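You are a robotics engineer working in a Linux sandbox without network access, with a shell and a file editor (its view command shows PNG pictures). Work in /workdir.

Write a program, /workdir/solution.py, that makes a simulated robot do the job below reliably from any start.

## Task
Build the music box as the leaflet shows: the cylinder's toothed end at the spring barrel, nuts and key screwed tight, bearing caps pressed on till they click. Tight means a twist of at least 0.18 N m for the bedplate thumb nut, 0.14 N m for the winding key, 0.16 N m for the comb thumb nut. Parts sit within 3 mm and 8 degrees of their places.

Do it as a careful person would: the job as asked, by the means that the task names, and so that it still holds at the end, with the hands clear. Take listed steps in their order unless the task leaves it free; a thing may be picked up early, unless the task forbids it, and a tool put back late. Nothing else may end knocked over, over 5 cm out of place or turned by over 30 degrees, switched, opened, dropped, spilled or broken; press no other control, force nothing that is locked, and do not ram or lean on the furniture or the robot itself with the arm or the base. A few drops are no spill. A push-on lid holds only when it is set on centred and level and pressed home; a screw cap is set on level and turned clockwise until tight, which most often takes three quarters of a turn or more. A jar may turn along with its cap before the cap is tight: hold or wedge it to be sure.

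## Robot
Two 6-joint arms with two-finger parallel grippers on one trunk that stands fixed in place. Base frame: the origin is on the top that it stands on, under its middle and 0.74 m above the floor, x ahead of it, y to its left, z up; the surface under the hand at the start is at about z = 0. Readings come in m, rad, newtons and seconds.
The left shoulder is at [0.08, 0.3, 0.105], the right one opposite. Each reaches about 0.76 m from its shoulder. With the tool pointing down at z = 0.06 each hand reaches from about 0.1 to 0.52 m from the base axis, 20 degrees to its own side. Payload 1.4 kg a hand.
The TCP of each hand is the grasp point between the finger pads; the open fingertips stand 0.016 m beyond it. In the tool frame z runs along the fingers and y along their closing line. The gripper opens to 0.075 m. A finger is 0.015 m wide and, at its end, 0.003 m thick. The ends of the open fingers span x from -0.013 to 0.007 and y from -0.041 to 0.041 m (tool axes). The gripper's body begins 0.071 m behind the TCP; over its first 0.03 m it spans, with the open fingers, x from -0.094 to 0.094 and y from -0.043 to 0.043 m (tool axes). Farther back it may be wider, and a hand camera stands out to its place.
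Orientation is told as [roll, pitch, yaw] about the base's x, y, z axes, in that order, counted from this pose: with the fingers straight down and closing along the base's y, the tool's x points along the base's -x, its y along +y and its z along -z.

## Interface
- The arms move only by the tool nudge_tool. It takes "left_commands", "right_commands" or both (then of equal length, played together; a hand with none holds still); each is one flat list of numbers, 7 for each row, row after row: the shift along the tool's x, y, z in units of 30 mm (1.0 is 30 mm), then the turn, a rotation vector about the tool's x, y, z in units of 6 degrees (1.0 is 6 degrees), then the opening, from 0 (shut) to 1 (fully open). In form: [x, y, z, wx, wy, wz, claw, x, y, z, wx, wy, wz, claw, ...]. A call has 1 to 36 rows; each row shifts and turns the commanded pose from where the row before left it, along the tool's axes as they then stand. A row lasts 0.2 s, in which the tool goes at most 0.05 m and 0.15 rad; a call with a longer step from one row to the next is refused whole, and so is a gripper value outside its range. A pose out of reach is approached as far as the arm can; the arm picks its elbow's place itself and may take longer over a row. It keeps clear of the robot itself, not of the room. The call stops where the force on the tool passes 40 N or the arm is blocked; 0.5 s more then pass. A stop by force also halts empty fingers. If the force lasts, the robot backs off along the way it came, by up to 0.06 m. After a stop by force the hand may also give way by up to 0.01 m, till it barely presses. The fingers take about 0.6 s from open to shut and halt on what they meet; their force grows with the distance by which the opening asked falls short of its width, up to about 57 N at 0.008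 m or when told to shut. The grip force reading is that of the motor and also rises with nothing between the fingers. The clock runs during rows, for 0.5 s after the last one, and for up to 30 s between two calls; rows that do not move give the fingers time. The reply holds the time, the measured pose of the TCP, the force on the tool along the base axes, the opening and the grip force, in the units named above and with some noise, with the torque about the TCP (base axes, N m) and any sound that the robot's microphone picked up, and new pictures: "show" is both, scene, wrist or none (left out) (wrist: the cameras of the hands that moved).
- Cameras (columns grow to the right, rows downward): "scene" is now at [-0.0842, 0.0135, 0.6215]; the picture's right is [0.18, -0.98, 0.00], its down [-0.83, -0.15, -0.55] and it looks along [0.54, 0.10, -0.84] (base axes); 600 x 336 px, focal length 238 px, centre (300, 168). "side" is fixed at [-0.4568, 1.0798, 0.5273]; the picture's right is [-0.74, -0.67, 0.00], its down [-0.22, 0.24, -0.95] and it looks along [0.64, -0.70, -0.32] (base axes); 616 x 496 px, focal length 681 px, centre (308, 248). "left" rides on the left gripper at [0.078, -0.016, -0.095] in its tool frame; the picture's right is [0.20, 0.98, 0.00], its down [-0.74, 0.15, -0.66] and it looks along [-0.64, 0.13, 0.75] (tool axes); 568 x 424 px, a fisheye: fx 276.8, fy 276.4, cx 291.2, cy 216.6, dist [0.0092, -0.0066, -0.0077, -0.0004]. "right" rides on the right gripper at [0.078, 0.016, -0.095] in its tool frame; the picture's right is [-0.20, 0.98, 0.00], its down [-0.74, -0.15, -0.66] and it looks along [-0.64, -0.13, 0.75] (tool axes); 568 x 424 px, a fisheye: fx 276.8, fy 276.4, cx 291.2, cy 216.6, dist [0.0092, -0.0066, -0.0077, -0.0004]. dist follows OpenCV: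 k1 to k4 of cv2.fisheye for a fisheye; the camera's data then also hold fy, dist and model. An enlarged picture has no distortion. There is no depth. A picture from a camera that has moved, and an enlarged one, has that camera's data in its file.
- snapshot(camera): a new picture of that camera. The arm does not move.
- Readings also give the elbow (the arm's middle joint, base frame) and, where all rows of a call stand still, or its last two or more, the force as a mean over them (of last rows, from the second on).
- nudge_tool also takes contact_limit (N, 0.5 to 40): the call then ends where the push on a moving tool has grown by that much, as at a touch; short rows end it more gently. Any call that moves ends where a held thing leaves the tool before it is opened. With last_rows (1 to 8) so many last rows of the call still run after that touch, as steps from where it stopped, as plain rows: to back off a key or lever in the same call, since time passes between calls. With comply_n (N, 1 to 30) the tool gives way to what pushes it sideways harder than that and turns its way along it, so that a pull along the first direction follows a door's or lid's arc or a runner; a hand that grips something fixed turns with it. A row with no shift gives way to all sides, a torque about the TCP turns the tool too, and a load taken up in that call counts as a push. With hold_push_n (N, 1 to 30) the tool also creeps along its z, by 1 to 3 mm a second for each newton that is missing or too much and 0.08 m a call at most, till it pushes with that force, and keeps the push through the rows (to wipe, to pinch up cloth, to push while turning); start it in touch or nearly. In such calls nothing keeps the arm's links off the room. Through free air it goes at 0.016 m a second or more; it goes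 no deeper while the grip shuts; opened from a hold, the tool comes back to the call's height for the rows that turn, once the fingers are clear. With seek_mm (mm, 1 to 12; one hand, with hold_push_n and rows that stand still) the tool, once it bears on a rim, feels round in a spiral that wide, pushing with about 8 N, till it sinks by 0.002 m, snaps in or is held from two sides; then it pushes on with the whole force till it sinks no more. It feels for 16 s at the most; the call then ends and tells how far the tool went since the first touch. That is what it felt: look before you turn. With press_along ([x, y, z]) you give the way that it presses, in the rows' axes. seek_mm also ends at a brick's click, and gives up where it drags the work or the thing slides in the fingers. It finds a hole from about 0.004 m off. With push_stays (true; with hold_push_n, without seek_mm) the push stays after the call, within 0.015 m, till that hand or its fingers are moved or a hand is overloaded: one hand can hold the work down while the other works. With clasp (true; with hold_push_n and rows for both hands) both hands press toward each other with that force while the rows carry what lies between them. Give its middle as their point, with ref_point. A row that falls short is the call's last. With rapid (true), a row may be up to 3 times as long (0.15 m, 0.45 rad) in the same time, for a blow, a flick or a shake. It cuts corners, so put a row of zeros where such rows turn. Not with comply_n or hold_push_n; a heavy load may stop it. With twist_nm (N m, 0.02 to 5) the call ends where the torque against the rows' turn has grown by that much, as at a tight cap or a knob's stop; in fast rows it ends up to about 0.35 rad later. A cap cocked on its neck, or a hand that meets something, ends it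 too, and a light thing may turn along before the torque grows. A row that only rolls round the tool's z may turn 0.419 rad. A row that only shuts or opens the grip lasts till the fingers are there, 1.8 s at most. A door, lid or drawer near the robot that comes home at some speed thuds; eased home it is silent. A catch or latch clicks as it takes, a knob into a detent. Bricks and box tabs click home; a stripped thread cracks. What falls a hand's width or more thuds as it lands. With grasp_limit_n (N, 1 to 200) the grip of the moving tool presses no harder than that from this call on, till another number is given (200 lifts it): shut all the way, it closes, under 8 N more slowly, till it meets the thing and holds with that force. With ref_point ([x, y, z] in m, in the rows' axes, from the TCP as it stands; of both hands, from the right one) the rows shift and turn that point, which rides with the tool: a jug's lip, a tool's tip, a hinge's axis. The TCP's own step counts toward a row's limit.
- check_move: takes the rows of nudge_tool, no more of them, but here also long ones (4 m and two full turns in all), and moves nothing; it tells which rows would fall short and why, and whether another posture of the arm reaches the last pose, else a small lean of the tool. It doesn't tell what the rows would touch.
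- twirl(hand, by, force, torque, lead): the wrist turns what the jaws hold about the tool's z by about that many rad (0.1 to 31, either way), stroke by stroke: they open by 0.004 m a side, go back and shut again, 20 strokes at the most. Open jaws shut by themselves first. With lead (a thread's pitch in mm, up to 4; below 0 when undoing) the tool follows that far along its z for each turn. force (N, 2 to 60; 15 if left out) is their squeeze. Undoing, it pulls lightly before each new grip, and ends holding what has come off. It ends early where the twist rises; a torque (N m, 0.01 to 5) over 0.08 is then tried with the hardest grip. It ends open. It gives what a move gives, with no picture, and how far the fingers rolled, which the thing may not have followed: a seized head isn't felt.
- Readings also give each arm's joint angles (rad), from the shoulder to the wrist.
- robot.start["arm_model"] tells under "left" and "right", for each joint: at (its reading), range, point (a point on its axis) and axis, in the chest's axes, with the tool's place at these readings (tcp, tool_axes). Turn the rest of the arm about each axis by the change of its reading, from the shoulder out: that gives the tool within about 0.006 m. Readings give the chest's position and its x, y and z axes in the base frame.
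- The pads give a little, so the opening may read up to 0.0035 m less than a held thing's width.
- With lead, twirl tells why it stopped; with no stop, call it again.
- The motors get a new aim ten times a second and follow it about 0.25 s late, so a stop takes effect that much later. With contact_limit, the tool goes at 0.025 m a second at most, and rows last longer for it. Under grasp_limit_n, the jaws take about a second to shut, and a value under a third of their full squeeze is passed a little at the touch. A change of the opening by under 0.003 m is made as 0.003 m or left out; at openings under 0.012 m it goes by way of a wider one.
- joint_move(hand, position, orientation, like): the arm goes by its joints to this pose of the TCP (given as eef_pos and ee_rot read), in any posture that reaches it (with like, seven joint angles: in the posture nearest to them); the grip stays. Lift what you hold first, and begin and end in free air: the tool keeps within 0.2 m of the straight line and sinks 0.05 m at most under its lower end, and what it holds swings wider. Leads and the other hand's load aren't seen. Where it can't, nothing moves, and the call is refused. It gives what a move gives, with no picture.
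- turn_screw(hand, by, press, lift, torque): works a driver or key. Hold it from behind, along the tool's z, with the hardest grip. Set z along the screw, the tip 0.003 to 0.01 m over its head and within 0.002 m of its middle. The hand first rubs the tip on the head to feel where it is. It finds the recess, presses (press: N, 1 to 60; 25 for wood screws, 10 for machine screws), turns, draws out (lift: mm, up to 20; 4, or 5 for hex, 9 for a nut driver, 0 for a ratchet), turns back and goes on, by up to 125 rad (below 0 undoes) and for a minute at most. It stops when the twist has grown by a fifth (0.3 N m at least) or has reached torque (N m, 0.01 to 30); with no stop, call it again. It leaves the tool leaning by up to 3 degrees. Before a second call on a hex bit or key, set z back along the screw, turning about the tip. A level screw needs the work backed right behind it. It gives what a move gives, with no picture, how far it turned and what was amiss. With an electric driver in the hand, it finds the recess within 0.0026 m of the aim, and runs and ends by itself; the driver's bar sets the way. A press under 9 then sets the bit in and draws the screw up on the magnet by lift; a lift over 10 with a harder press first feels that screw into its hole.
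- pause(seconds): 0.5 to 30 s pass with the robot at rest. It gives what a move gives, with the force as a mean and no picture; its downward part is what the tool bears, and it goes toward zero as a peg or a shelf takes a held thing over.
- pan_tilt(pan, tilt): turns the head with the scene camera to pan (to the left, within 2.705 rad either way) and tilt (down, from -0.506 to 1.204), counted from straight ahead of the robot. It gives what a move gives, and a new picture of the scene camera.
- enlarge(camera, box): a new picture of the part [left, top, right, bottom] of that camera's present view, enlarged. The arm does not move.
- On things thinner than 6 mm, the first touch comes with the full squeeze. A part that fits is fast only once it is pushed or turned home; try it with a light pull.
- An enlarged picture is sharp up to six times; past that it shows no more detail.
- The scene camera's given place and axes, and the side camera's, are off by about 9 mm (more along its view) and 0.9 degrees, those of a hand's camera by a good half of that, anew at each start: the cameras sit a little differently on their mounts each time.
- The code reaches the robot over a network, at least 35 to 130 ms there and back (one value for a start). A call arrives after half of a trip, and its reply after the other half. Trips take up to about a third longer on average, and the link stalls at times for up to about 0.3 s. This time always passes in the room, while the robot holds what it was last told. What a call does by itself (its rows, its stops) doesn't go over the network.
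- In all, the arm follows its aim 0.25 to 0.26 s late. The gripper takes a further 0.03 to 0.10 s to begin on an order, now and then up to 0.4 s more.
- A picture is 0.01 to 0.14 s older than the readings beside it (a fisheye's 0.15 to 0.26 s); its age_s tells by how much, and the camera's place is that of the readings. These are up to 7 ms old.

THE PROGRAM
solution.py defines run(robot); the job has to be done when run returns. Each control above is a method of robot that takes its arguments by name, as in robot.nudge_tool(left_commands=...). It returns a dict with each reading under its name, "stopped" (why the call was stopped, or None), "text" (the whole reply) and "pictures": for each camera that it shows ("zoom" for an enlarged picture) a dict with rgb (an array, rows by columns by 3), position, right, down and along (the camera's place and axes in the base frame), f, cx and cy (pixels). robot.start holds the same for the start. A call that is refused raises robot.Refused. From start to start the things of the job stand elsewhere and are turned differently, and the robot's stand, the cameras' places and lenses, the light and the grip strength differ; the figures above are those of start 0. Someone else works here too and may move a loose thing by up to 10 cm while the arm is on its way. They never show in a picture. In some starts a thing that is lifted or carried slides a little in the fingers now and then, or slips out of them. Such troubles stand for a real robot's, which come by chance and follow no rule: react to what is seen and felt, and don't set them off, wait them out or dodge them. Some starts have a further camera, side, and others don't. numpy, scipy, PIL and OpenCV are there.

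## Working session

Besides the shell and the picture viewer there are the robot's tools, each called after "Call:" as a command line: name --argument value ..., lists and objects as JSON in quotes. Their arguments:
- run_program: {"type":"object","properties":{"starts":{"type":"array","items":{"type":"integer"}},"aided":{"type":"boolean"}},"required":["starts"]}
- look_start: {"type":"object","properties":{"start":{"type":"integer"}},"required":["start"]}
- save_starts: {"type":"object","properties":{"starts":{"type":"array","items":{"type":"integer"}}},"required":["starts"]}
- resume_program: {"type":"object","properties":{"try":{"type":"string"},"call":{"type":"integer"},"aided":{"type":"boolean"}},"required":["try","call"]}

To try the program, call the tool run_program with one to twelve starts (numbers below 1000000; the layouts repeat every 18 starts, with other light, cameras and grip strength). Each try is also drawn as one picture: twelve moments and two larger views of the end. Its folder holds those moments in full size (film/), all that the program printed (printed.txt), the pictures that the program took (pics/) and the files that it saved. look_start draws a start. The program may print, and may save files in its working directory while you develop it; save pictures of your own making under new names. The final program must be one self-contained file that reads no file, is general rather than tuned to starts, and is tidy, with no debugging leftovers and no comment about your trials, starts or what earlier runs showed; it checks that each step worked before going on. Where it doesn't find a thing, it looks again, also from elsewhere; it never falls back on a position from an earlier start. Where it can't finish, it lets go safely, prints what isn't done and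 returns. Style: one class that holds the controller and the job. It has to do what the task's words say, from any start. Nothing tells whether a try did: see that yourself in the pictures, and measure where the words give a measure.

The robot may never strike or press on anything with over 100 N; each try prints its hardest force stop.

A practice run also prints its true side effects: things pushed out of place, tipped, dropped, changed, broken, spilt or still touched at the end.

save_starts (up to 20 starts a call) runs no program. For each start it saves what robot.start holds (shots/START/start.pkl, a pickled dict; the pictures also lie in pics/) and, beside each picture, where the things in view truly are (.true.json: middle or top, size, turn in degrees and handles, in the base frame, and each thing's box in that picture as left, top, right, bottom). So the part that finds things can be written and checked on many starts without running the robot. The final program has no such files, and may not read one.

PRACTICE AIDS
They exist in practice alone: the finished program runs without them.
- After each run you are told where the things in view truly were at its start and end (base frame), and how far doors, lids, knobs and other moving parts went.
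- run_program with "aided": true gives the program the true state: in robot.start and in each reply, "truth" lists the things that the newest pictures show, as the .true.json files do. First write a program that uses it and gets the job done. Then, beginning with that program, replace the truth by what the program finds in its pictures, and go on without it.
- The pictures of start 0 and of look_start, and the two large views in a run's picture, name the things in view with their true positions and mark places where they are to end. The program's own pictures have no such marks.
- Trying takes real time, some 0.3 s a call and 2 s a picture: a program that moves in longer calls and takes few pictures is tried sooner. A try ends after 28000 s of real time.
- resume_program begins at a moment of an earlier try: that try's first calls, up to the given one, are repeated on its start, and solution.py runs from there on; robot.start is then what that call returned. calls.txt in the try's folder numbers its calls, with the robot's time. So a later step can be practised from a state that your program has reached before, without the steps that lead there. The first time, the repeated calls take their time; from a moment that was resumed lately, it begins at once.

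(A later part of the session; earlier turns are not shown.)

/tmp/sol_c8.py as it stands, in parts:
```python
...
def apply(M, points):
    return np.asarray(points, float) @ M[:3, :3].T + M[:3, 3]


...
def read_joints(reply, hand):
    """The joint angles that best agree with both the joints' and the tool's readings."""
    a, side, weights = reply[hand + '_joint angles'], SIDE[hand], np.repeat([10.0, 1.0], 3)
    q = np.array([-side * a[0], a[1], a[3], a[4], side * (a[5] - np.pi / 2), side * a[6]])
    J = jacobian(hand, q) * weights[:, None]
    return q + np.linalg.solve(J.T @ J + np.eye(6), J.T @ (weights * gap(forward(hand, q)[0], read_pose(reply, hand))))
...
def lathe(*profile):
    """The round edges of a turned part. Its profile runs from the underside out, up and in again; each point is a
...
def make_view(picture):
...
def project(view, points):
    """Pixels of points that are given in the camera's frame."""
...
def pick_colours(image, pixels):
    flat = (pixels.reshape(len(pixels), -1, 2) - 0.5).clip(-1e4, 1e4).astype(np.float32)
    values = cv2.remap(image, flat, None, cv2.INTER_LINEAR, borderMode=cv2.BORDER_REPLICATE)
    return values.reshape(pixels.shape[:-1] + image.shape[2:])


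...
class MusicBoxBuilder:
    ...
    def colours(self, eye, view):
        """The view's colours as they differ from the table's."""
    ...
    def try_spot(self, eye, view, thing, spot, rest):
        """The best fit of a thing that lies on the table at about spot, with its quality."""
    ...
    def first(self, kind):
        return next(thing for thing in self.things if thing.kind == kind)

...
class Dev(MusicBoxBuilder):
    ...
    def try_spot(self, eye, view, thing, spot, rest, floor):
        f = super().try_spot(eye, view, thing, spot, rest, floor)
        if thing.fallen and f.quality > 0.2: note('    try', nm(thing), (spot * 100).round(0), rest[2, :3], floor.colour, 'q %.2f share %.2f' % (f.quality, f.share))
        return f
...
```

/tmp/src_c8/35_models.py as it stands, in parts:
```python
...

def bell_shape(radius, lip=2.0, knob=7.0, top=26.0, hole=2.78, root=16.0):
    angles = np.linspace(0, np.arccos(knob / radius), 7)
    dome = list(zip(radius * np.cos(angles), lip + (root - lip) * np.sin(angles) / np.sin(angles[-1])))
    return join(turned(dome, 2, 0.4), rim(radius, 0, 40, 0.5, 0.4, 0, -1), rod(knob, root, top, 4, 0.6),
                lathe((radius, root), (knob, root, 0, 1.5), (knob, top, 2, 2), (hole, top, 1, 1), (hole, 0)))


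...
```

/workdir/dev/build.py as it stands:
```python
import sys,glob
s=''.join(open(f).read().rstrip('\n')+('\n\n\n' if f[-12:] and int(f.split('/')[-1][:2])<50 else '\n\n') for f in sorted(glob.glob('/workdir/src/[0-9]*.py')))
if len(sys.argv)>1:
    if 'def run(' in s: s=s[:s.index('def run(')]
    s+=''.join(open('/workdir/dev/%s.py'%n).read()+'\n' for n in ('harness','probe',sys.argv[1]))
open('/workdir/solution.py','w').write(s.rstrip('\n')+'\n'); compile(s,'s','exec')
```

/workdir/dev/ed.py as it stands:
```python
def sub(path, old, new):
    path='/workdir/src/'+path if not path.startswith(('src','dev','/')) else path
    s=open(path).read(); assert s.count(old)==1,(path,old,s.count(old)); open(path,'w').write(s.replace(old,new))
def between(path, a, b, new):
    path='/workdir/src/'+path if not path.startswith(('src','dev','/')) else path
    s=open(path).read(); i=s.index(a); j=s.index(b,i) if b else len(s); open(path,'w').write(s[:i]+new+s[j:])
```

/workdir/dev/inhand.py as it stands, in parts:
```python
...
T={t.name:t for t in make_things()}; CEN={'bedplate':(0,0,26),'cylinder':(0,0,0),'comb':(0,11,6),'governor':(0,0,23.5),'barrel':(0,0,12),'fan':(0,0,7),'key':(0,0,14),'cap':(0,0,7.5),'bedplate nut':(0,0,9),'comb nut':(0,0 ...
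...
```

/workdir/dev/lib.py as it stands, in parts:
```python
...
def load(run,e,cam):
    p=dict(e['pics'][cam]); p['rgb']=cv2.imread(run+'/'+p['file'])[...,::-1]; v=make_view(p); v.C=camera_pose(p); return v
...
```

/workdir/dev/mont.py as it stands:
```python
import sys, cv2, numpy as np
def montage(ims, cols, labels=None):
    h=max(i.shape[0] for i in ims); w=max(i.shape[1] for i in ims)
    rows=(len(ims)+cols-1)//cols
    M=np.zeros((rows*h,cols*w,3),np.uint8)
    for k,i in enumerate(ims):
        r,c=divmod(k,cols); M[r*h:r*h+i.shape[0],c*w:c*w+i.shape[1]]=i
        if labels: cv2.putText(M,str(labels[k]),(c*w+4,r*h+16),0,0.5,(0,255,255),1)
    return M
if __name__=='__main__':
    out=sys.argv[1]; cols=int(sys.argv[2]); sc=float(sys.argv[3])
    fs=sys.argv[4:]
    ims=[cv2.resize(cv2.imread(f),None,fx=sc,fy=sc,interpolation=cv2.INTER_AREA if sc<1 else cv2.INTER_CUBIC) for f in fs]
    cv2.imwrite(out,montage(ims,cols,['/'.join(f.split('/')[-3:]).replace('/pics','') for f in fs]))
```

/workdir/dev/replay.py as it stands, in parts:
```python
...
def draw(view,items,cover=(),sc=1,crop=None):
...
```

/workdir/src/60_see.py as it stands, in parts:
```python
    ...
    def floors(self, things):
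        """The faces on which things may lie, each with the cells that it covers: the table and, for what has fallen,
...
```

View /workdir/dev/m3.png

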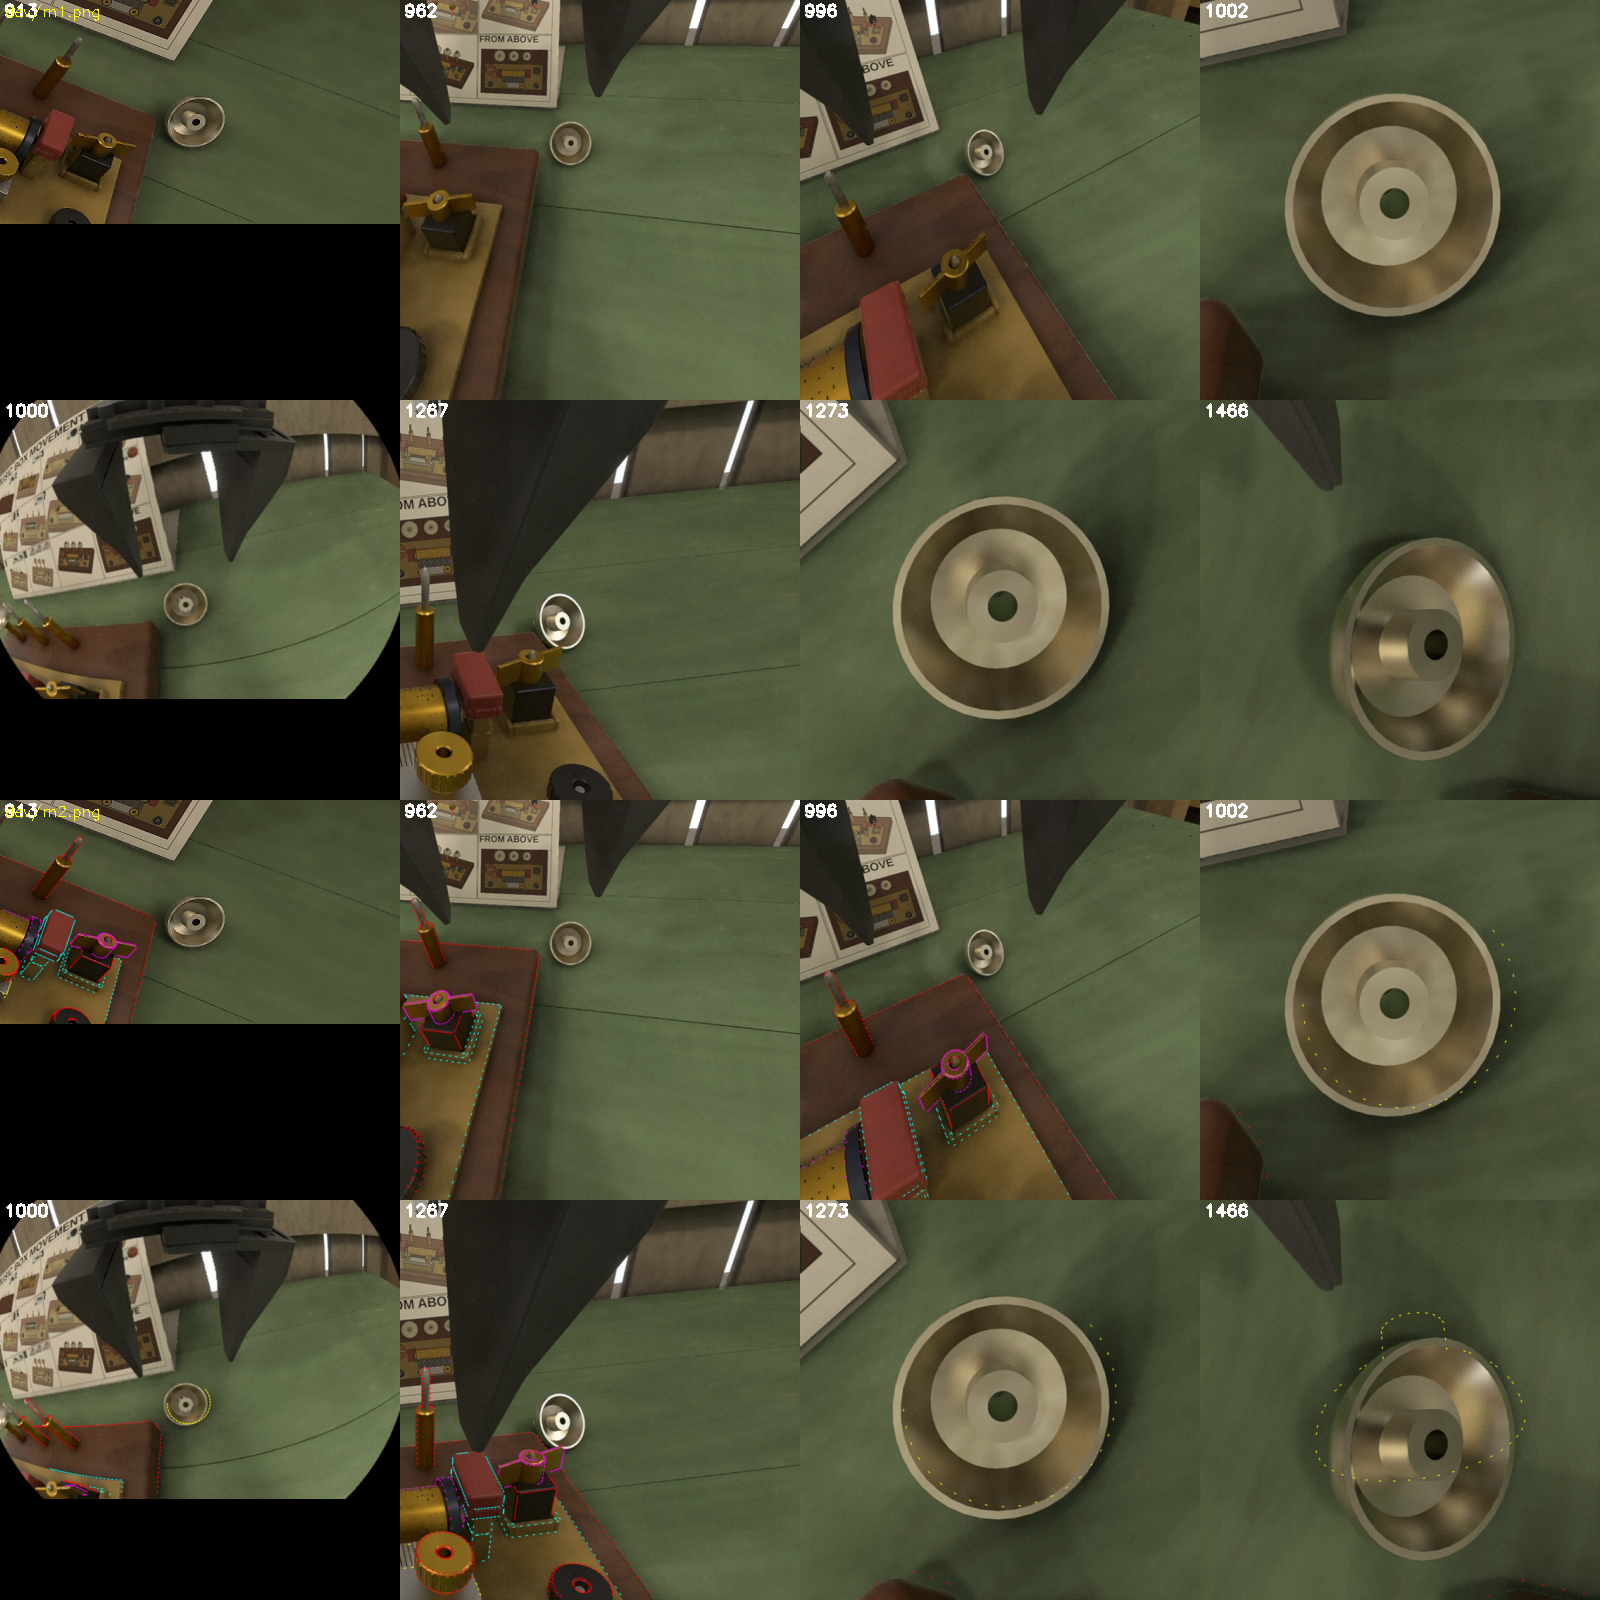

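```bash
cd /workdir
cat dev/lib.py dev/replay.py; sed -n 1,89p src/35_models.py
```

```text
"""dev access to the sources + tools"""
import glob, pickle, sys, os
for _f in sorted(glob.glob('/workdir/src/[0-4]*.py')): exec(compile(open(_f).read(),_f,'exec'))
from mont import montage
np.set_printoptions(precision=2,suppress=True,linewidth=170)
def load(run,e,cam):
    p=dict(e['pics'][cam]); p['rgb']=cv2.imread(run+'/'+p['file'])[...,::-1]; v=make_view(p); v.C=camera_pose(p); return v
def draw(view,items,cover=(),sc=1,im=None,crop=None):
    im=cv2.resize(np.ascontiguousarray(view.rgb[...,::-1]),None,fx=sc,fy=sc,interpolation=cv2.INTER_CUBIC) if im is None else im; allp=[]
    for k,(piece,M) in enumerate(items):
        S=visible_edges(piece,M,view,cover); col=[(0,0,255),(255,255,0),(255,0,255),(0,255,255)][k%4]; allp.append(S.pixels*sc)
        for (u,v),n in zip(S.pixels*sc-0.5,S.across*max(1,sc)): cv2.line(im,(int(16*(u-n[1]*1.5)),int(16*(v+n[0]*1.5))),(int(16*(u+n[1]*1.5)),int(16*(v-n[0]*1.5))),col,1,cv2.LINE_AA,4)
    if crop and len(allp[0]):
        c=(allp[0].min(0)+allp[0].max(0))/2; im=cv2.getRectSubPix(im,(crop,crop),(float(round(c[0]))+.5*(crop%2==0),float(round(c[1]))+.5*(crop%2==0)))
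    return im
def bundle(make,par,free,groups,L=3,iters=3,verbose=True,psig=2.0):
    """groups: Records with M (camera frame), M0, doubt, views, cover, optional arg. make(par,arg)."""
    par=dict(par); p0=dict(par); nf=len(free)
    for it in range(iters):
        per=[]; cache={}
        for g in groups:
            a=getattr(g,'arg',None)
            if a not in cache:
                sh0=make(par,a); vs=[make({**par,k:par[k]+0.02},a) for k in free]
                cache[a]=(sh0,[v if len(v.edges)==len(sh0.edges) else sh0 for v in vs])
            sh,var=cache[a]; Js=[];Jd=[];r=[];w=[]; eye=inv(g.M)[:3,3]; O=[outline_of(v,eye)[0] for v in var]
            for p in g.views:
                S=visible_edges(sh,g.M,p,g.cover)
                if len(S.weight)==0: continue
                d,q=match_edges(p,S,L)
                Jd.append(np.stack([((o[S.index]-S.points)*S.gain).sum(1)/0.02 for o in O],1)); Js.append(np.c_[S.gain,np.cross(S.points,S.gain)]); r.append(d); w.append(q*S.weight)
            per.append([np.vstack(Js),np.clip(np.vstack(Jd),-60,60),np.concatenate(r),np.concatenate(w),np.zeros(6)] if Js else [np.zeros((0,6)),np.zeros((0,nf)),np.zeros(0),np.zeros(0),np.zeros(6)])
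        y=np.zeros(nf)
        for c in (L,L*0.5,max(0.6,L*0.25),max(0.6,L*0.15)):
            H=np.eye(nf)/psig**2; b=np.array([p0[k]-par[k] for k in free])/psig**2; keep=[]
            for g,(J,D,r,w,x) in zip(groups,per):
                e=r-J@x-D@y; k=w/(1+(e/c)**2)**2; W0=np.linalg.inv(g.doubt); x0=gap(g.M0,g.M)
                A=np.linalg.inv(J.T@(J*k[:,None])+W0); B=J.T@(D*k[:,None]); a=J.T@(k*r)-W0@x0
                H+=D.T@(D*k[:,None])-B.T@A@B; b+=D.T@(k*r)-B.T@A@a; keep.append((A,B,a))
            y=np.linalg.solve(H,b)
            for q,(A,B,a) in zip(per,keep): q[4]=A@(a-B@y)
        for g,q in zip(groups,per): g.M=nudged(g.M,q[4]); e=q[2]-q[0]@q[4]-q[1]@y; g.share=((np.abs(e)<1.2)*(q[3]>0)).mean() if len(e) else 0
        for k,v in zip(free,y): par[k]+=v
    e=np.concatenate([(r-J@x-D@y)[w>0] for J,D,r,w,x in per]); sd=np.sqrt(np.diag(np.linalg.inv(H)))
    if verbose: print('mad %.2f'%np.median(np.abs(e)),' '.join('%s=%.2f(%.2f)'%(k,par[k],s) for k,s in zip(free,sd)))
    return par
"""exec'd helper: Replay(run) feeds logged replies to the present solution.py (open loop)."""
import sys,os,pickle,json,glob
os.makedirs('/tmp/rp',exist_ok=True); os.chdir('/tmp/rp'); sys.path.insert(0,'/workdir/dev')
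exec(compile(open('/workdir/solution.py').read(),'solution.py','exec'))
from mont import montage
class Diverged(Exception): pass
class Replay:
    class Refused(Exception): pass
    def __init__(s,run,start=None,stop=10**9):
        s.dir=sorted(glob.glob('/workdir/runs/%s*'%run))[0]; s.log=pickle.load(open(s.dir+'/log.pkl','rb')); s.k=0; s.stop=stop
        if start is None: s.start=pickle.load(open(s.dir+'/start.pkl','rb'))
        else:
            s.start=[e for e in s.log if e['n']<=start and 'left_eef_pos' in e][-1]; s.k=[e['n'] for e in s.log].index(start)+1
    def reply(s,e):
        return dict(e,pictures={c:dict(p,rgb=cv2.imread(s.dir+'/'+p['file'])[...,::-1].copy()) for c,p in e['pics'].items()})
    def __getattr__(s,name):
        def call(**kw):
            e=s.log[s.k]; s.k+=1
            if e['name']!=name or e['n']>s.stop: raise Diverged('%d: %s vs logged %s'%(e['n'],name,e['name']))
            return s.reply(e)
        return call
def draw(view,items,cover=(),sc=1,crop=None):
    im=cv2.resize(np.ascontiguousarray(view.rgb[...,::-1]),None,fx=sc,fy=sc,interpolation=cv2.INTER_CUBIC); allp=[]
    for k,(piece,M) in enumerate(items):
        S=visible_edges(piece,M,view,cover); col=[(0,0,255),(255,255,0),(255,0,255),(0,255,255)][k%4]; allp.append(S.pixels*sc)
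        for (u,v),n in zip(S.pixels*sc-0.5,S.across): cv2.line(im,(int(16*(u-n[1]*1.5)),int(16*(v+n[0]*1.5))),(int(16*(u+n[1]*1.5)),int(16*(v-n[0]*1.5))),col,1,cv2.LINE_AA,4)
    if crop and len(allp[0]):
        c=(allp[0].min(0)+allp[0].max(0))/2; im=cv2.getRectSubPix(im,(crop,crop),(float(round(c[0]))+.5,float(round(c[1]))+.5))
    return im
# ---------------------------------------------------------------------------------------------------- models
# Each part is drawn as it sits in the box: x to the right, y away from the robot, z up from its underside.


def stud(x, y, radius, z0, z1, count=8):
    return placed(join(rod(radius, z0, z1 - 1.2, count, luma=0.1), rim(radius - 0.5, z1, 10, 0.5, crease=0)), at(x, y))


def base_shape(long=144.2, wide=94.2, top=23.0, edge=4.0, stud_y=-57.0, stud_r=3.1, stud_top=42.3, left=-62.0, middle=0.0,
               right=56.0, post_y=67.0, post_r=5.75, shoulder=69.0, pin_r=2.45, pin_top=97.5):
    post = join(rod(post_r, top, shoulder - 1, 10), rim(post_r, shoulder, 12, 1.0, crease=0),
                rod(pin_r, shoulder, pin_top - 1.5, 8, luma=0.3), rim(pin_r, pin_top, 6, 1.5, crease=0))
    return join(box((-long, -wide, 0), (long, wide, top), (60, 40, 3), edge, foot=0.3),
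                *[stud(x, stud_y, stud_r, top, stud_top) for x in (-100, 100)],
                *[placed(post, at(x, post_y)) for x in (left, middle, right)])


def bedplate_shape(wide=53.0, top=5.0, hole_y=-37.0, hole_r=3.7, block_x=50.0, block_near=-48.1, block_far=-26.0,
                   block_top=27.9, stud_x=37.0, stud_r=2.5, stud_top=51.9, arbor_x=-101.0, arbor_y=27.0, arbor_r=3.5,
                   thread_r=3.0, arbor_top=42.0, post_x=66.0, post_y=13.0, post_thick=4.9, post_wide=14.0, post_top=45.0,
                   slot=4.8, floor=25.2, pocket_x=101.0, pocket_y=27.0, pocket_out=14.5, pocket_in=11.7, pocket_top=13.0):
    faint = dict(rounding=0.6, outline=0.5, crease=0.2, foot=0.3)
    post = join(box((-post_thick, -post_wide, top), (post_thick, post_wide, floor), (2, 5, 5), **faint),
                *[box((-post_thick, y0, floor), (post_thick, y1, post_top), (3, 3, 5), **faint)
                  for y0, y1 in ((-post_wide, -slot), (slot, post_wide))])
    wall = box((pocket_in, -pocket_out, top), (pocket_out, pocket_out, pocket_top), (0, 7, 0), 0.3, 0.5, 0.2, 0.3)
    return join(box((-126, -wide, 0), (126, wide, top), (60, 26, 0), crease=1, foot=0),
                box((-block_x, block_near, top), (block_x, block_far, block_top), (20, 6, 5), **faint),
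                *[placed(rim(hole_r, top, 14, hole=True), at(100 * side, hole_y)) for side in (-1, 1)],
                *[stud(stud_x * side, hole_y, stud_r, block_top, stud_top) for side in (-1, 1)],
                *[placed(post, at(post_x * side, post_y)) for side in (-1, 1)],
                placed(rod(arbor_r, top, 29, 5, 0.5), at(arbor_x, arbor_y)), stud(arbor_x, arbor_y, thread_r, 29, arbor_top, 5),
                *[placed(wall, at(pocket_x, pocket_y, 0, k * np.pi / 2)) for k in range(4)])


def nut_shape(radius=11.53, neck=7.0, hole=2.75, under=7.0, top=18.0, bevel=0.6, mouth=0.6, rib=0.35, foot=0.5):
    return join(lathe((0, 0), (neck - foot, 0, 0.5, 0), (neck, foot, 0.5, 0), (neck, under, 0, 0), (radius - bevel, under, 0.7, 0),
                      (radius, under + bevel, 0.7, 0), (radius, top - bevel, 1, 0.4), (radius - bevel, top, 1, 0.7),
                      (hole + mouth, top, 1, 0.4), (hole, top - mouth, 1, 0.7), (hole, 0)),
                rod(radius + rib, under + bevel, top - bevel, 4, 0.5), rod(neck, foot, under, 4, 0.7))


def cylinder_shape(drum=15.0, gear_r=19.5, gear_in=-50.0, gear_out=-56.0, disc_r=18.5, disc_in=50.0, disc_out=56.0,
                   collar_r=7.0, collar=59.5, axle_r=4.0, end=70.4):
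    wheels = [join(rod(r, z0, z1, 1, 0.5), rim(r, z1, 24, 0.4, weight, weight), rim(r, z0, 24, 0.4, weight, weight, -1))
              for r, z0, z1, weight in ((gear_r, gear_out, gear_in, 0.4), (disc_r, disc_in, disc_out, 1.0))]
    axle = join(rod(collar_r, disc_out, collar, 2), rim(collar_r, collar, 12, 0.3, crease=0.3), rod(axle_r, collar, end, 4),
                rim(axle_r, end, 12, 0.5, crease=0))
    return placed(join(rod(drum, gear_in, disc_in, 30, 0.6), *wheels, axle, placed(axle, pose(DOWN))), pose(turn(Y * np.pi / 2)))


def cap_shape(thick=8.4, long=17.47, top=15.0, waist=6.05, edge=2.0, skirt_thick=8.75, skirt_long=17.57, hem=1.6):
    return join(box((-thick, -long, waist), (thick, long, top), (8, 14, 4), edge, foot=0.5),
                box((-skirt_thick, -skirt_long, 0), (skirt_thick, skirt_long, waist), (8, 14, 5), hem))


def comb_shape(long=50.0, near=-11.0, far=11.0, top=12.0, hole_x=37.0, hole=3.1, teeth_x=48.5, tips=33.0, teeth_top=2.0):
    return join(box((-long, near, 0), (long, far, top), (30, 8, 2), 0.4, crease=0.7, foot=0.15),
                box((-teeth_x, far, 0), (teeth_x, tips, teeth_top), (16, 5, 0), 0, 0.3, 0, 0),
                *[placed(rim(hole, top, 16, hole=True), at(hole_x * side)) for side in (-1, 1)])


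def governor_shape(half=11.0, top=30.0, pin=2.0, pin_top=47.3, edge=1.2):
    return join(box((-half, -half, 0), (half, half, top), (12, 12, 12), edge, crease=0.3, foot=0.5),
                rod(pin, top, pin_top - pin, 8), rim(pin, pin_top, 10, 0.9 * pin, crease=0))


def barrel_shape(radius=22.03, top=24.0, hole=4.03, bevel=0.6, mouth=0.6, foot=0.4):
    return join(lathe((0, 0), (radius - foot, 0, 0.4, 0), (radius, foot, 0.4, 0), (radius, top - bevel, 1, 0.4),
                      (radius - bevel, top, 1, 0.4), (hole + mouth, top, 1, 0.4), (hole, top - mouth, 1, 1), (hole, 0)),
                rod(radius, foot, top - bevel, 6))


def fan_shape(hub=6.5, top=14.0, hole=2.35, span=20.0, thick=1.0, tall=7.0, level=7.0, bevel=0.6, mouth=0.6, edge=0.3):
    blade = box((hub - 1, -thick, level - tall), (span, thick, level + tall), (10, 0, 8), edge)
    return join(lathe((0, 0), (hub - 0.4, 0, 0.5, 0), (hub, 0.4, 0.5, 0), (hub, top - bevel, 1, 0.7), (hub - bevel, top, 1, 0.3),
                      (hole + mouth, top, 1, 0.3), (hole, top - mouth, 1, 1), (hole, 0)),
                rod(hub, 0.4, top - bevel, 5), blade, placed(blade, at(yaw=np.pi)))


def key_shape(hub=7.08, neck=13.8, crown=24.0, hole=3.3, root=5.3, span=21.0, thick=2.2, under=12.0, top=27.9, edge=1.7,
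              bevel=0.5, cone=1.55, waist=15.3):
    wing = box((root, -thick, under), (span, thick, top), (10, 0, 10), edge)
    edges = lathe((hole, neck), (hole, bevel, 1, 1), (hole + bevel, 0, 1, 0.3), (hub - bevel, 0, 1, 0.5), (hub, bevel, 1, 0.5),
                  (hub, neck - bevel, 0.5, 0.5), (hub - cone, neck, 0, 0), (hub, waist, 0.5, 0.5),
                  (hub, crown - cone, 1, 1), (hub - cone, crown, 1, 1), (0, crown))
    return join(edges, rod(hub, bevel, crown - cone, 10), wing, placed(wing, at(yaw=np.pi)))
```

```bash
cd /workdir/dev && cat > still.py <<'E'
"""exec'd helper: Still(run).at(n) -> (eye, view) with the builder frozen as logged at call n"""
exec(open('/workdir/dev/replay.py').read())
import io
class Unp(pickle.Unpickler): pass
class Still(MusicBoxBuilder):
    def __init__(s,run):
        s.dir=sorted(glob.glob('/workdir/runs/%s*'%run))[0]; s.log={e['n']:e for e in pickle.load(open(s.dir+'/log.pkl','rb'))}
        super().__init__(Record(start=pickle.load(open(s.dir+'/start.pkl','rb'))))
        st=pickle.load(open(max(glob.glob(s.dir+'/state_*.pkl'),key=os.path.getmtime),'rb'))
        s.table_colour,s.table_map,s.leaflet=st['table_colour'],st['table_map'],st['leaflet']
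    def pic(s,e,c): p=dict(e['pics'][c]); p['rgb']=cv2.imread(s.dir+'/'+p['file'])[...,::-1].copy(); return make_view(p)
    def at(s,n):
        e=s.e=s.log[n]; c=list(e['pics'])[0]; name=e['kw']['camera'] if c=='zoom' else c
        s.reading=s.log[max(j for j in s.log if j<=n and 'left_eef_pos' in s.log[j])]
        for a in s.arms.values(): a.q=read_joints(s.reading,a.name)
        for t in s.things:
            t.state,t.M=e['things'].get(t.name,('lost',None))
        eye=s.head if name=='scene' else s.arms[name]
        k=max(j for j in s.log if j<=n and name in s.log[j]['pics']); eye.view=s.pic(s.log[k],name)
        return eye,s.pic(e,c)
    def camera(s,eye): return s.e['cam'][eye.name]
    def mount(s,arm): return s.e['mount'][arm.name]
    def tool(s,arm,q=None): return s.e['tool'][arm.name]
    def place_of(s,t): return t.M
def crop(view,piece,M,size=200):
    px=project(view,apply(M,piece.points)); w=int(np.ptp(px,axis=0).max()*1.5); sc=size/w
    return draw(view,[(piece,M)],sc=sc,crop=size)
E
python3 - <<'E'
from ed import *
sub('35_models.py','''def bell_shape(radius, lip=2.0, knob=7.0, top=26.0, hole=2.78, root=16.0):''','''def bell_shape(radius, lip=2.0, knob=7.0, top=26.0, hole=2.78, root=16.0, wall=1.6):''')
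sub('35_models.py','''                lathe((radius, root), (knob, root, 0, 1.5), (knob, top, 2, 2), (hole, top, 1, 1), (hole, 0)))''','''                lathe((radius, root), (knob, root, 0, 1.5), (knob, top, 2, 2), (hole, top, 1, 1), (hole, 0, 1, 1), (knob, 0, 1, 1), (knob, root)),
                lathe((radius - wall, root), (radius - wall, 0, 1, 1), (radius, 0, 0, 1), (radius, lip)))''')
E
cd /workdir && python3 dev/build.py x_full && cat > dev/g1.py <<'E'
exec(open('/workdir/dev/still.py').read())
s=Still('044_start313'); th=s.first('middle bell'); th.tipped=th.fallen=True; ims=[]
for n in (913,962,996,1002,1267,1273,1466,1454):
    eye,v=s.at(n); th.state='lost'; fl=s.floors([th])[0]
    for rest in th.rests:
        f=s.try_spot(eye,v,th,np.array([.517,-.186,.011]),rest,fl); M=s.camera(eye)@f.pose
        print(n,rest[2,2].round(2),'q %.2f share %.2f n %d'%(f.quality,f.share,f.count),(M[:3,3]*1e3).round(),M[:3,2].round(2)); ims.append(crop(v,th.model,f.pose))
cv2.imwrite('/workdir/dev/m1.png',montage(ims,6))
E
time python3 -W ignore dev/g1.py
```

```text
913 1.0 q 0.04 share 0.36 n 90 [ 505. -183.    0.] [0. 0. 1.]
913 -0.57 q 0.44 share 0.97 n 120 [ 508. -185.   21.] [ 0.74  0.3  -0.6 ]
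913 -1.0 q 0.14 share 0.36 n 143 [ 505. -183.   26.] [ 0.03 -0.01 -1.  ]
962 1.0 q 0.06 share 0.58 n 89 [ 504. -186.   -1.] [-0.01 -0.    1.  ]
962 -0.57 q 0.39 share 0.98 n 115 [ 508. -186.   20.] [ 0.77  0.27 -0.58]
962 -1.0 q 0.23 share 0.67 n 133 [ 503. -186.   25.] [ 0.02  0.   -1.  ]
996 1.0 q 0.04 share 0.27 n 88 [ 506. -183.    0.] [ 0. -0.  1.]
996 -0.57 q 0.48 share 0.88 n 120 [ 508. -186.   21.] [ 0.78  0.24 -0.58]
996 -1.0 q 0.17 share 0.42 n 139 [ 505. -184.   24.] [ 0.   -0.01 -1.  ]
1002 1.0 q 0.02 share 0.29 n 89 [ 504. -185.   -0.] [-0. -0.  1.]
1002 -0.57 q 0.32 share 0.91 n 111 [ 506. -184.   22.] [ 0.74  0.31 -0.6 ]
1002 -1.0 q 0.07 share 0.22 n 118 [ 503. -185.   25.] [ 0.01  0.02 -1.  ]
1267 1.0 q 0.01 share 0.25 n 79 [ 495. -169.    0.] [-0. -0.  1.]
1267 -0.57 q 0.37 share 0.91 n 123 [ 507. -185.   21.] [ 0.74  0.31 -0.59]
1267 -1.0 q 0.05 share 0.25 n 147 [ 517. -185.   26.] [-0.  0. -1.]
1273 1.0 q 0.02 share 0.27 n 91 [ 505. -188.   -0.] [-0.  0.  1.]
1273 -0.57 q 0.29 share 0.94 n 111 [ 505. -184.   22.] [ 0.74  0.31 -0.6 ]
1273 -1.0 q 0.05 share 0.19 n 129 [ 500. -186.   27.] [ 0.01  0.02 -1.  ]
1466 1.0 q 0.03 share 0.21 n 87 [ 503. -185.    0.] [-0.01  0.    1.  ]
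1466 -0.57 q 0.46 share 0.97 n 119 [ 504. -184.   24.] [ 0.73  0.31 -0.61]
1466 -1.0 q 0.11 share 0.26 n 115 [ 504. -185.   26.] [-0.01 -0.   -1.  ]
1454 1.0 q 0.05 share 0.40 n 90 [ 503. -183.    0.] [0. 0. 1.]
1454 -0.57 q 0.37 share 0.86 n 120 [ 507. -185.   20.] [ 0.75  0.3  -0.59]
1454 -1.0 q 0.16 share 0.44 n 142 [ 503. -183.   26.] [ 0.01 -0.01 -1.  ]
real	0m5.129s
user	0m5.107s
sys	0m0.164s
```

View /workdir/dev/m1.png

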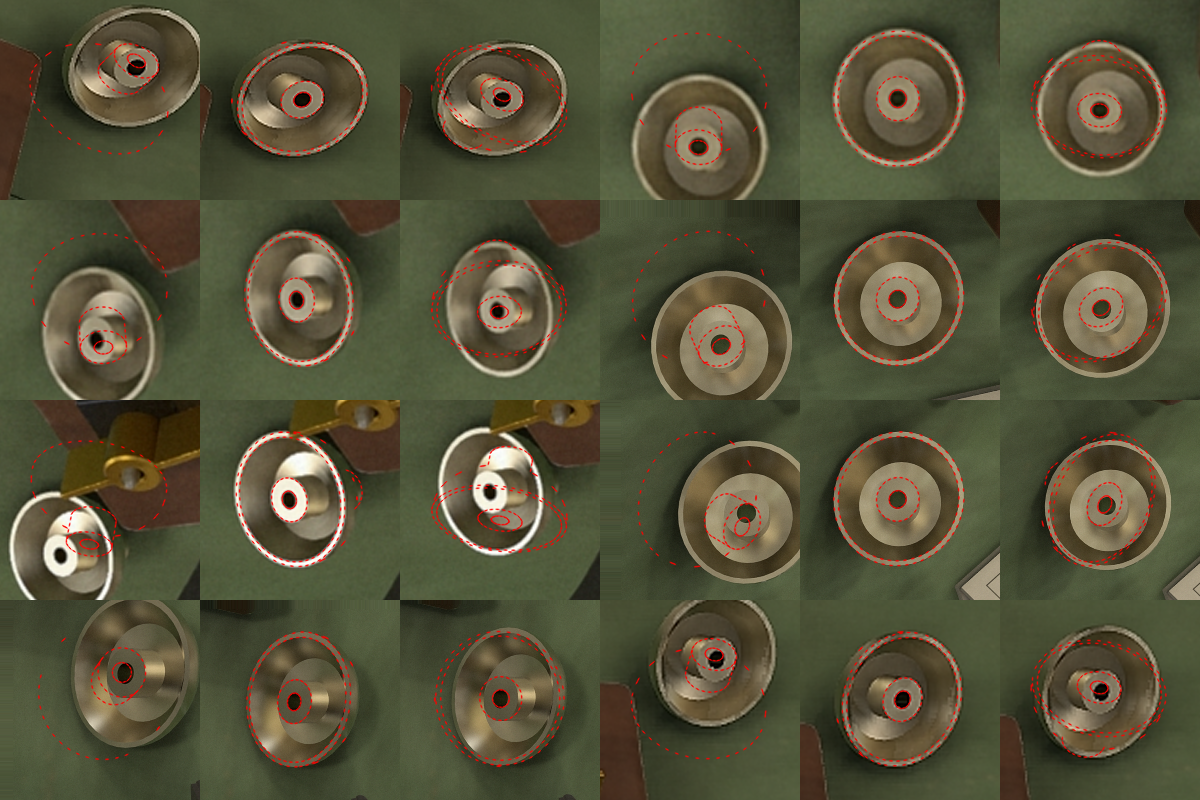

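```bash
cd /workdir && cat >> dev/g1.py <<'E'
for n in (913,962,996,1002,1267,1273,1466,1454):
    eye,v=s.at(n); th.state='lost'; f=s.try_spot(eye,v,th,np.array([.517,-.186,.011]),th.rests[1],fl)
    g=np.array([[x,y,0] for x in np.arange(-.02,.02,.001) for y in np.arange(-.02,.02,.001) if x*x+y*y<.02**2]); c=pick_colours(s.colours(eye,v),project(v,apply(f.pose,g)))
    print(n,np.percentile(c,[10,50,90],axis=0).T.round(2).tolist())
E
python3 -W ignore dev/g1.py | tail -8; awk '/CHECKPOINT before 12/{f=1} /CHECKPOINT before 13/{f=0} f' runs/044_start322/trace.txt | cut -c1-220 | head -75
```

```text
913 [[0.19, 0.23, 0.26], [-0.05, 0.07, 0.18], [-0.42, -0.11, 0.36]]
962 [[0.19, 0.22, 0.26], [-0.11, 0.05, 0.14], [-0.42, -0.11, 0.29]]
996 [[0.17, 0.21, 0.23], [-0.01, 0.1, 0.21], [-0.34, -0.01, 0.5]]
1002 [[0.18, 0.24, 0.28], [-0.13, -0.01, 0.15], [-0.42, -0.0, 0.4]]
1267 [[0.13, 0.19, 0.24], [-0.07, 0.13, 0.29], [-0.41, 0.04, 0.89]]
1273 [[0.19, 0.24, 0.28], [-0.12, -0.0, 0.15], [-0.52, 0.01, 0.41]]
1466 [[0.16, 0.22, 0.26], [-0.06, 0.04, 0.12], [-0.44, -0.07, 0.26]]
1454 [[0.19, 0.23, 0.27], [-0.06, 0.07, 0.19], [-0.43, -0.16, 0.28]]
[780] CHECKPOINT before 12 key clock 1225.5 real 1921
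[780] ADVANCE key clock 1226
[780] plan key#7 [13. 38.  1.] 1.0s left lean 35 -> [0.21 0.5  0.01]; left lean 55 -> [0.33 0.47 0.  ]; left lean 0 -> [0.3  0.33 0.06];
[784]   see l key#7 0.64 n285 s3.2 [-3.2 -3.  -0.9  5.8 48.4 51.8]
[786]   see l key#7 0.69 n258 s2.0 [-0.6  0.2 -0.3  7.2 20.5 21.1]
[786]   settle 0 calls 0.8 [1.9 0.2 3.8]
[788]   settle 1 calls 0.8 [ 0.5  0.9 -0.7]
[792]   MISS left key#7 share 0.08 n 95
[792]   MISS left key#7 share 0.11 n 93
[792]   MISS left key#7 share 0.14 n 91
[792] took False 0.0378 [-1.1  0.5 -2.9]
[792] ADVANCE key clock 1248
[794]   MISS left key#7 share 0.08 n 97
[794]   MISS left key#7 share 0.11 n 93
[794]   MISS left key#7 share 0.13 n 91
[794] set down key#7
[796]   MISS left key#7 share 0.17 n 95
[796]   MISS left key#7 share 0.15 n 95
[796]   MISS left key#7 share 0.18 n 93
[797]   settle 1 calls 0.3 [-0.  -1.3 -0.4]
[801]   MISS left key#7 share 0.25 n 137
[802]   see l key#7 0.68 n126 s1.8 [   0.2    0.7   -3.5 -117.8  -20.9   -0. ]
[802] FOUND left key#7 0.58 [19.63 51.73  0.68] up [ 0.11  0.99 -0.  ]
[802] plan key#7 [20. 52.  1.] 0.5s left lean 41 -> [0.27 0.47 0.  ]; left lean 0 -> [0.3  0.34 0.06];
[804]   see l key#7 0.68 n263 s2.2 [  3.4  -1.5   0.1 -36.1  -0.8  10.1]
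[806]   see l key#7 0.70 n261 s1.4 [  0.4  -0.1  -0.4 -12.4   8.6  -6.1]
[807]   settle 1 calls 0.2 [-0.7 -0.1  0.8]
[809]   settle 1 calls 0.6 [-0.2 -0.3 -1.2]
[813]   see l key#7 0.80 n232 s1.7 [   0.5    0.2    0.2 -154.6   -3.7   -1.4]
[813] took True 0.0405 [ 0.6  0.3 -3.6]
[813] ADVANCE key clock 1280
[815]   see l key#7 0.80 n232 s0.4 [ 0.   0.  -0.  -1.6  3.4 -3.6]
[815] set down key#7
[818]   see l key#7 0.59 n232 s0.3 [-0.  -0.  -0.   1.3 -1.   1.7]
[819]   settle 1 calls 0.6 [-0.4  0.6 -1.9]
[823]   see l key#7 0.60 n252 s0.8 [ 0.9 -0.2  0.2 -3.2 -6.6 10.6]
[823] plan key#7 [27. 47.  1.] 0.0s left lean 0 -> [0.3  0.34 0.06];
[825]   see l key#7 0.57 n290 s2.1 [-2.1  1.6 -0.6  1.6  1.9  3.2]
[827]   see l key#7 0.60 n282 s1.5 [-0.6  1.2 -0.1  3.9 -0.4  0.5]
[828]   settle 1 calls 0.4 [ 0.7 -0.3  1.8]
[830]   settle 1 calls 0.4 [ 0.3  0.4 -0.9]
[834]   see l key#7 0.69 n150 s0.9 [  0.    0.5  -0.5  -3.4  13.8 -12.9]
[834] took True 0.0126 [ 0.2  0.3 -3. ]
[836]   see l base#0 0.92 n183 s0.7 [ 0.5  0.1  0.2  0.  -3.1 -0.4]
[836]   see l bedplate#1 0.97 n77 s0.8 [-0.1 -0.  -0.2 -0.8 -0.2  0.8]
[836]   see l key#7 0.75 n152 s0.4 [ 0.   0.1 -0.2 -1.3  1.2 -3. ]
[839]   settle 3 calls 0.9 [0.4 0.6 0.2]
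[841]   see l base#0 0.92 n182 s0.7 [ 0.5  0.2  0.2  0.5 -2.6  0.9]
[841]   see l bedplate#1 0.97 n72 s0.6 [-0.1 -0.1 -0.1 -0.6  0.1  0.7]
[841]   see l key#7 0.74 n149 s0.5 [-0.   0.1 -0.1 -0.1  2.  -1. ]
[841]   settle 0 calls 0.3 [0.2 0.4 0. ]
[841] line_up True
[844]   bear 3: 2.2 [4.4 1.5 3.7]
[844] lower True [  0.9   0.3  16.9  -3.1 -23.6 -24.1] -> [-0.1  1.4  2.2  4.4 -0.5  2.6] [4.4 1.5 3.7]
[845]   bear 0: 2.3 [4.3 2.5 2.4]
[848]   see l base#0 0.92 n192 s0.8 [-0.4  0.5 -0.   0.8 -0.  -0.9]
[848]   see l bedplate#1 0.99 n71 s0.7 [-0.1 -0.  -0.2 -0.5  0.2  0.3]
[848]   see l key#7 0.70 n282 s1.8 [-0.1  0.4 -2.8  1.1 -0.3  9. ]
[848] sits True [-0.27 -0.11  3.56] [ 1. -0.]
[850]   see l base#0 0.96 n158 s1.3 [ 1.   0.9 -0.1  1.6 -2.5  0.7]
[850]   see l bedplate#1 1.00 n57 s0.7 [-0.1  0.  -0.2 -0.6  0.4  0.8]
[850]   see l key#7 0.71 n280 s0.7 [ 0.1  0.3 -0.5 -4.8  3.3 -1.4]
[850] sits True [-0.4  -0.07  3.19] [-2.  1.]
[850]   settle 0 calls 0.3 [ 0.4 -0.5  1.3]
[851]   settle 0 calls 0.7 [-1.9 -0.2  1.4]
[853]   roll True tz 0.06
[857]   see l base#0 0.95 n133 s1.0 [ 0.2  0.7 -0.3  1.5 -0.1 -0.9]
[857]   see l bedplate#1 1.00 n59 s0.4 [ 0.  -0.  -0.1 -0.4 -0.1 -0.4]
[857]   see l key#7 0.72 n278 s0.6 [  0.    0.3  -0.4  -2.8  -0.6 -31. ]
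[857] sits True [-0.54 -0.07  2.54] [-3.  1.]
[857]   settle 0 calls 0.3 [-0.8 -0.   0.4]
[858]   settle 0 calls 0.6 [-1.7 -0.3 -0.2]
[860]   roll True tz 0.10
[864]   see l base#0 0.96 n135 s1.1 [ 0.3  0.9 -0.4  1.6 -0.6  0.1]
[864]   see l bedplate#1 0.98 n58 s0.4 [ 0.1  0.  -0.1 -0.3 -0.1 -0.2]
```

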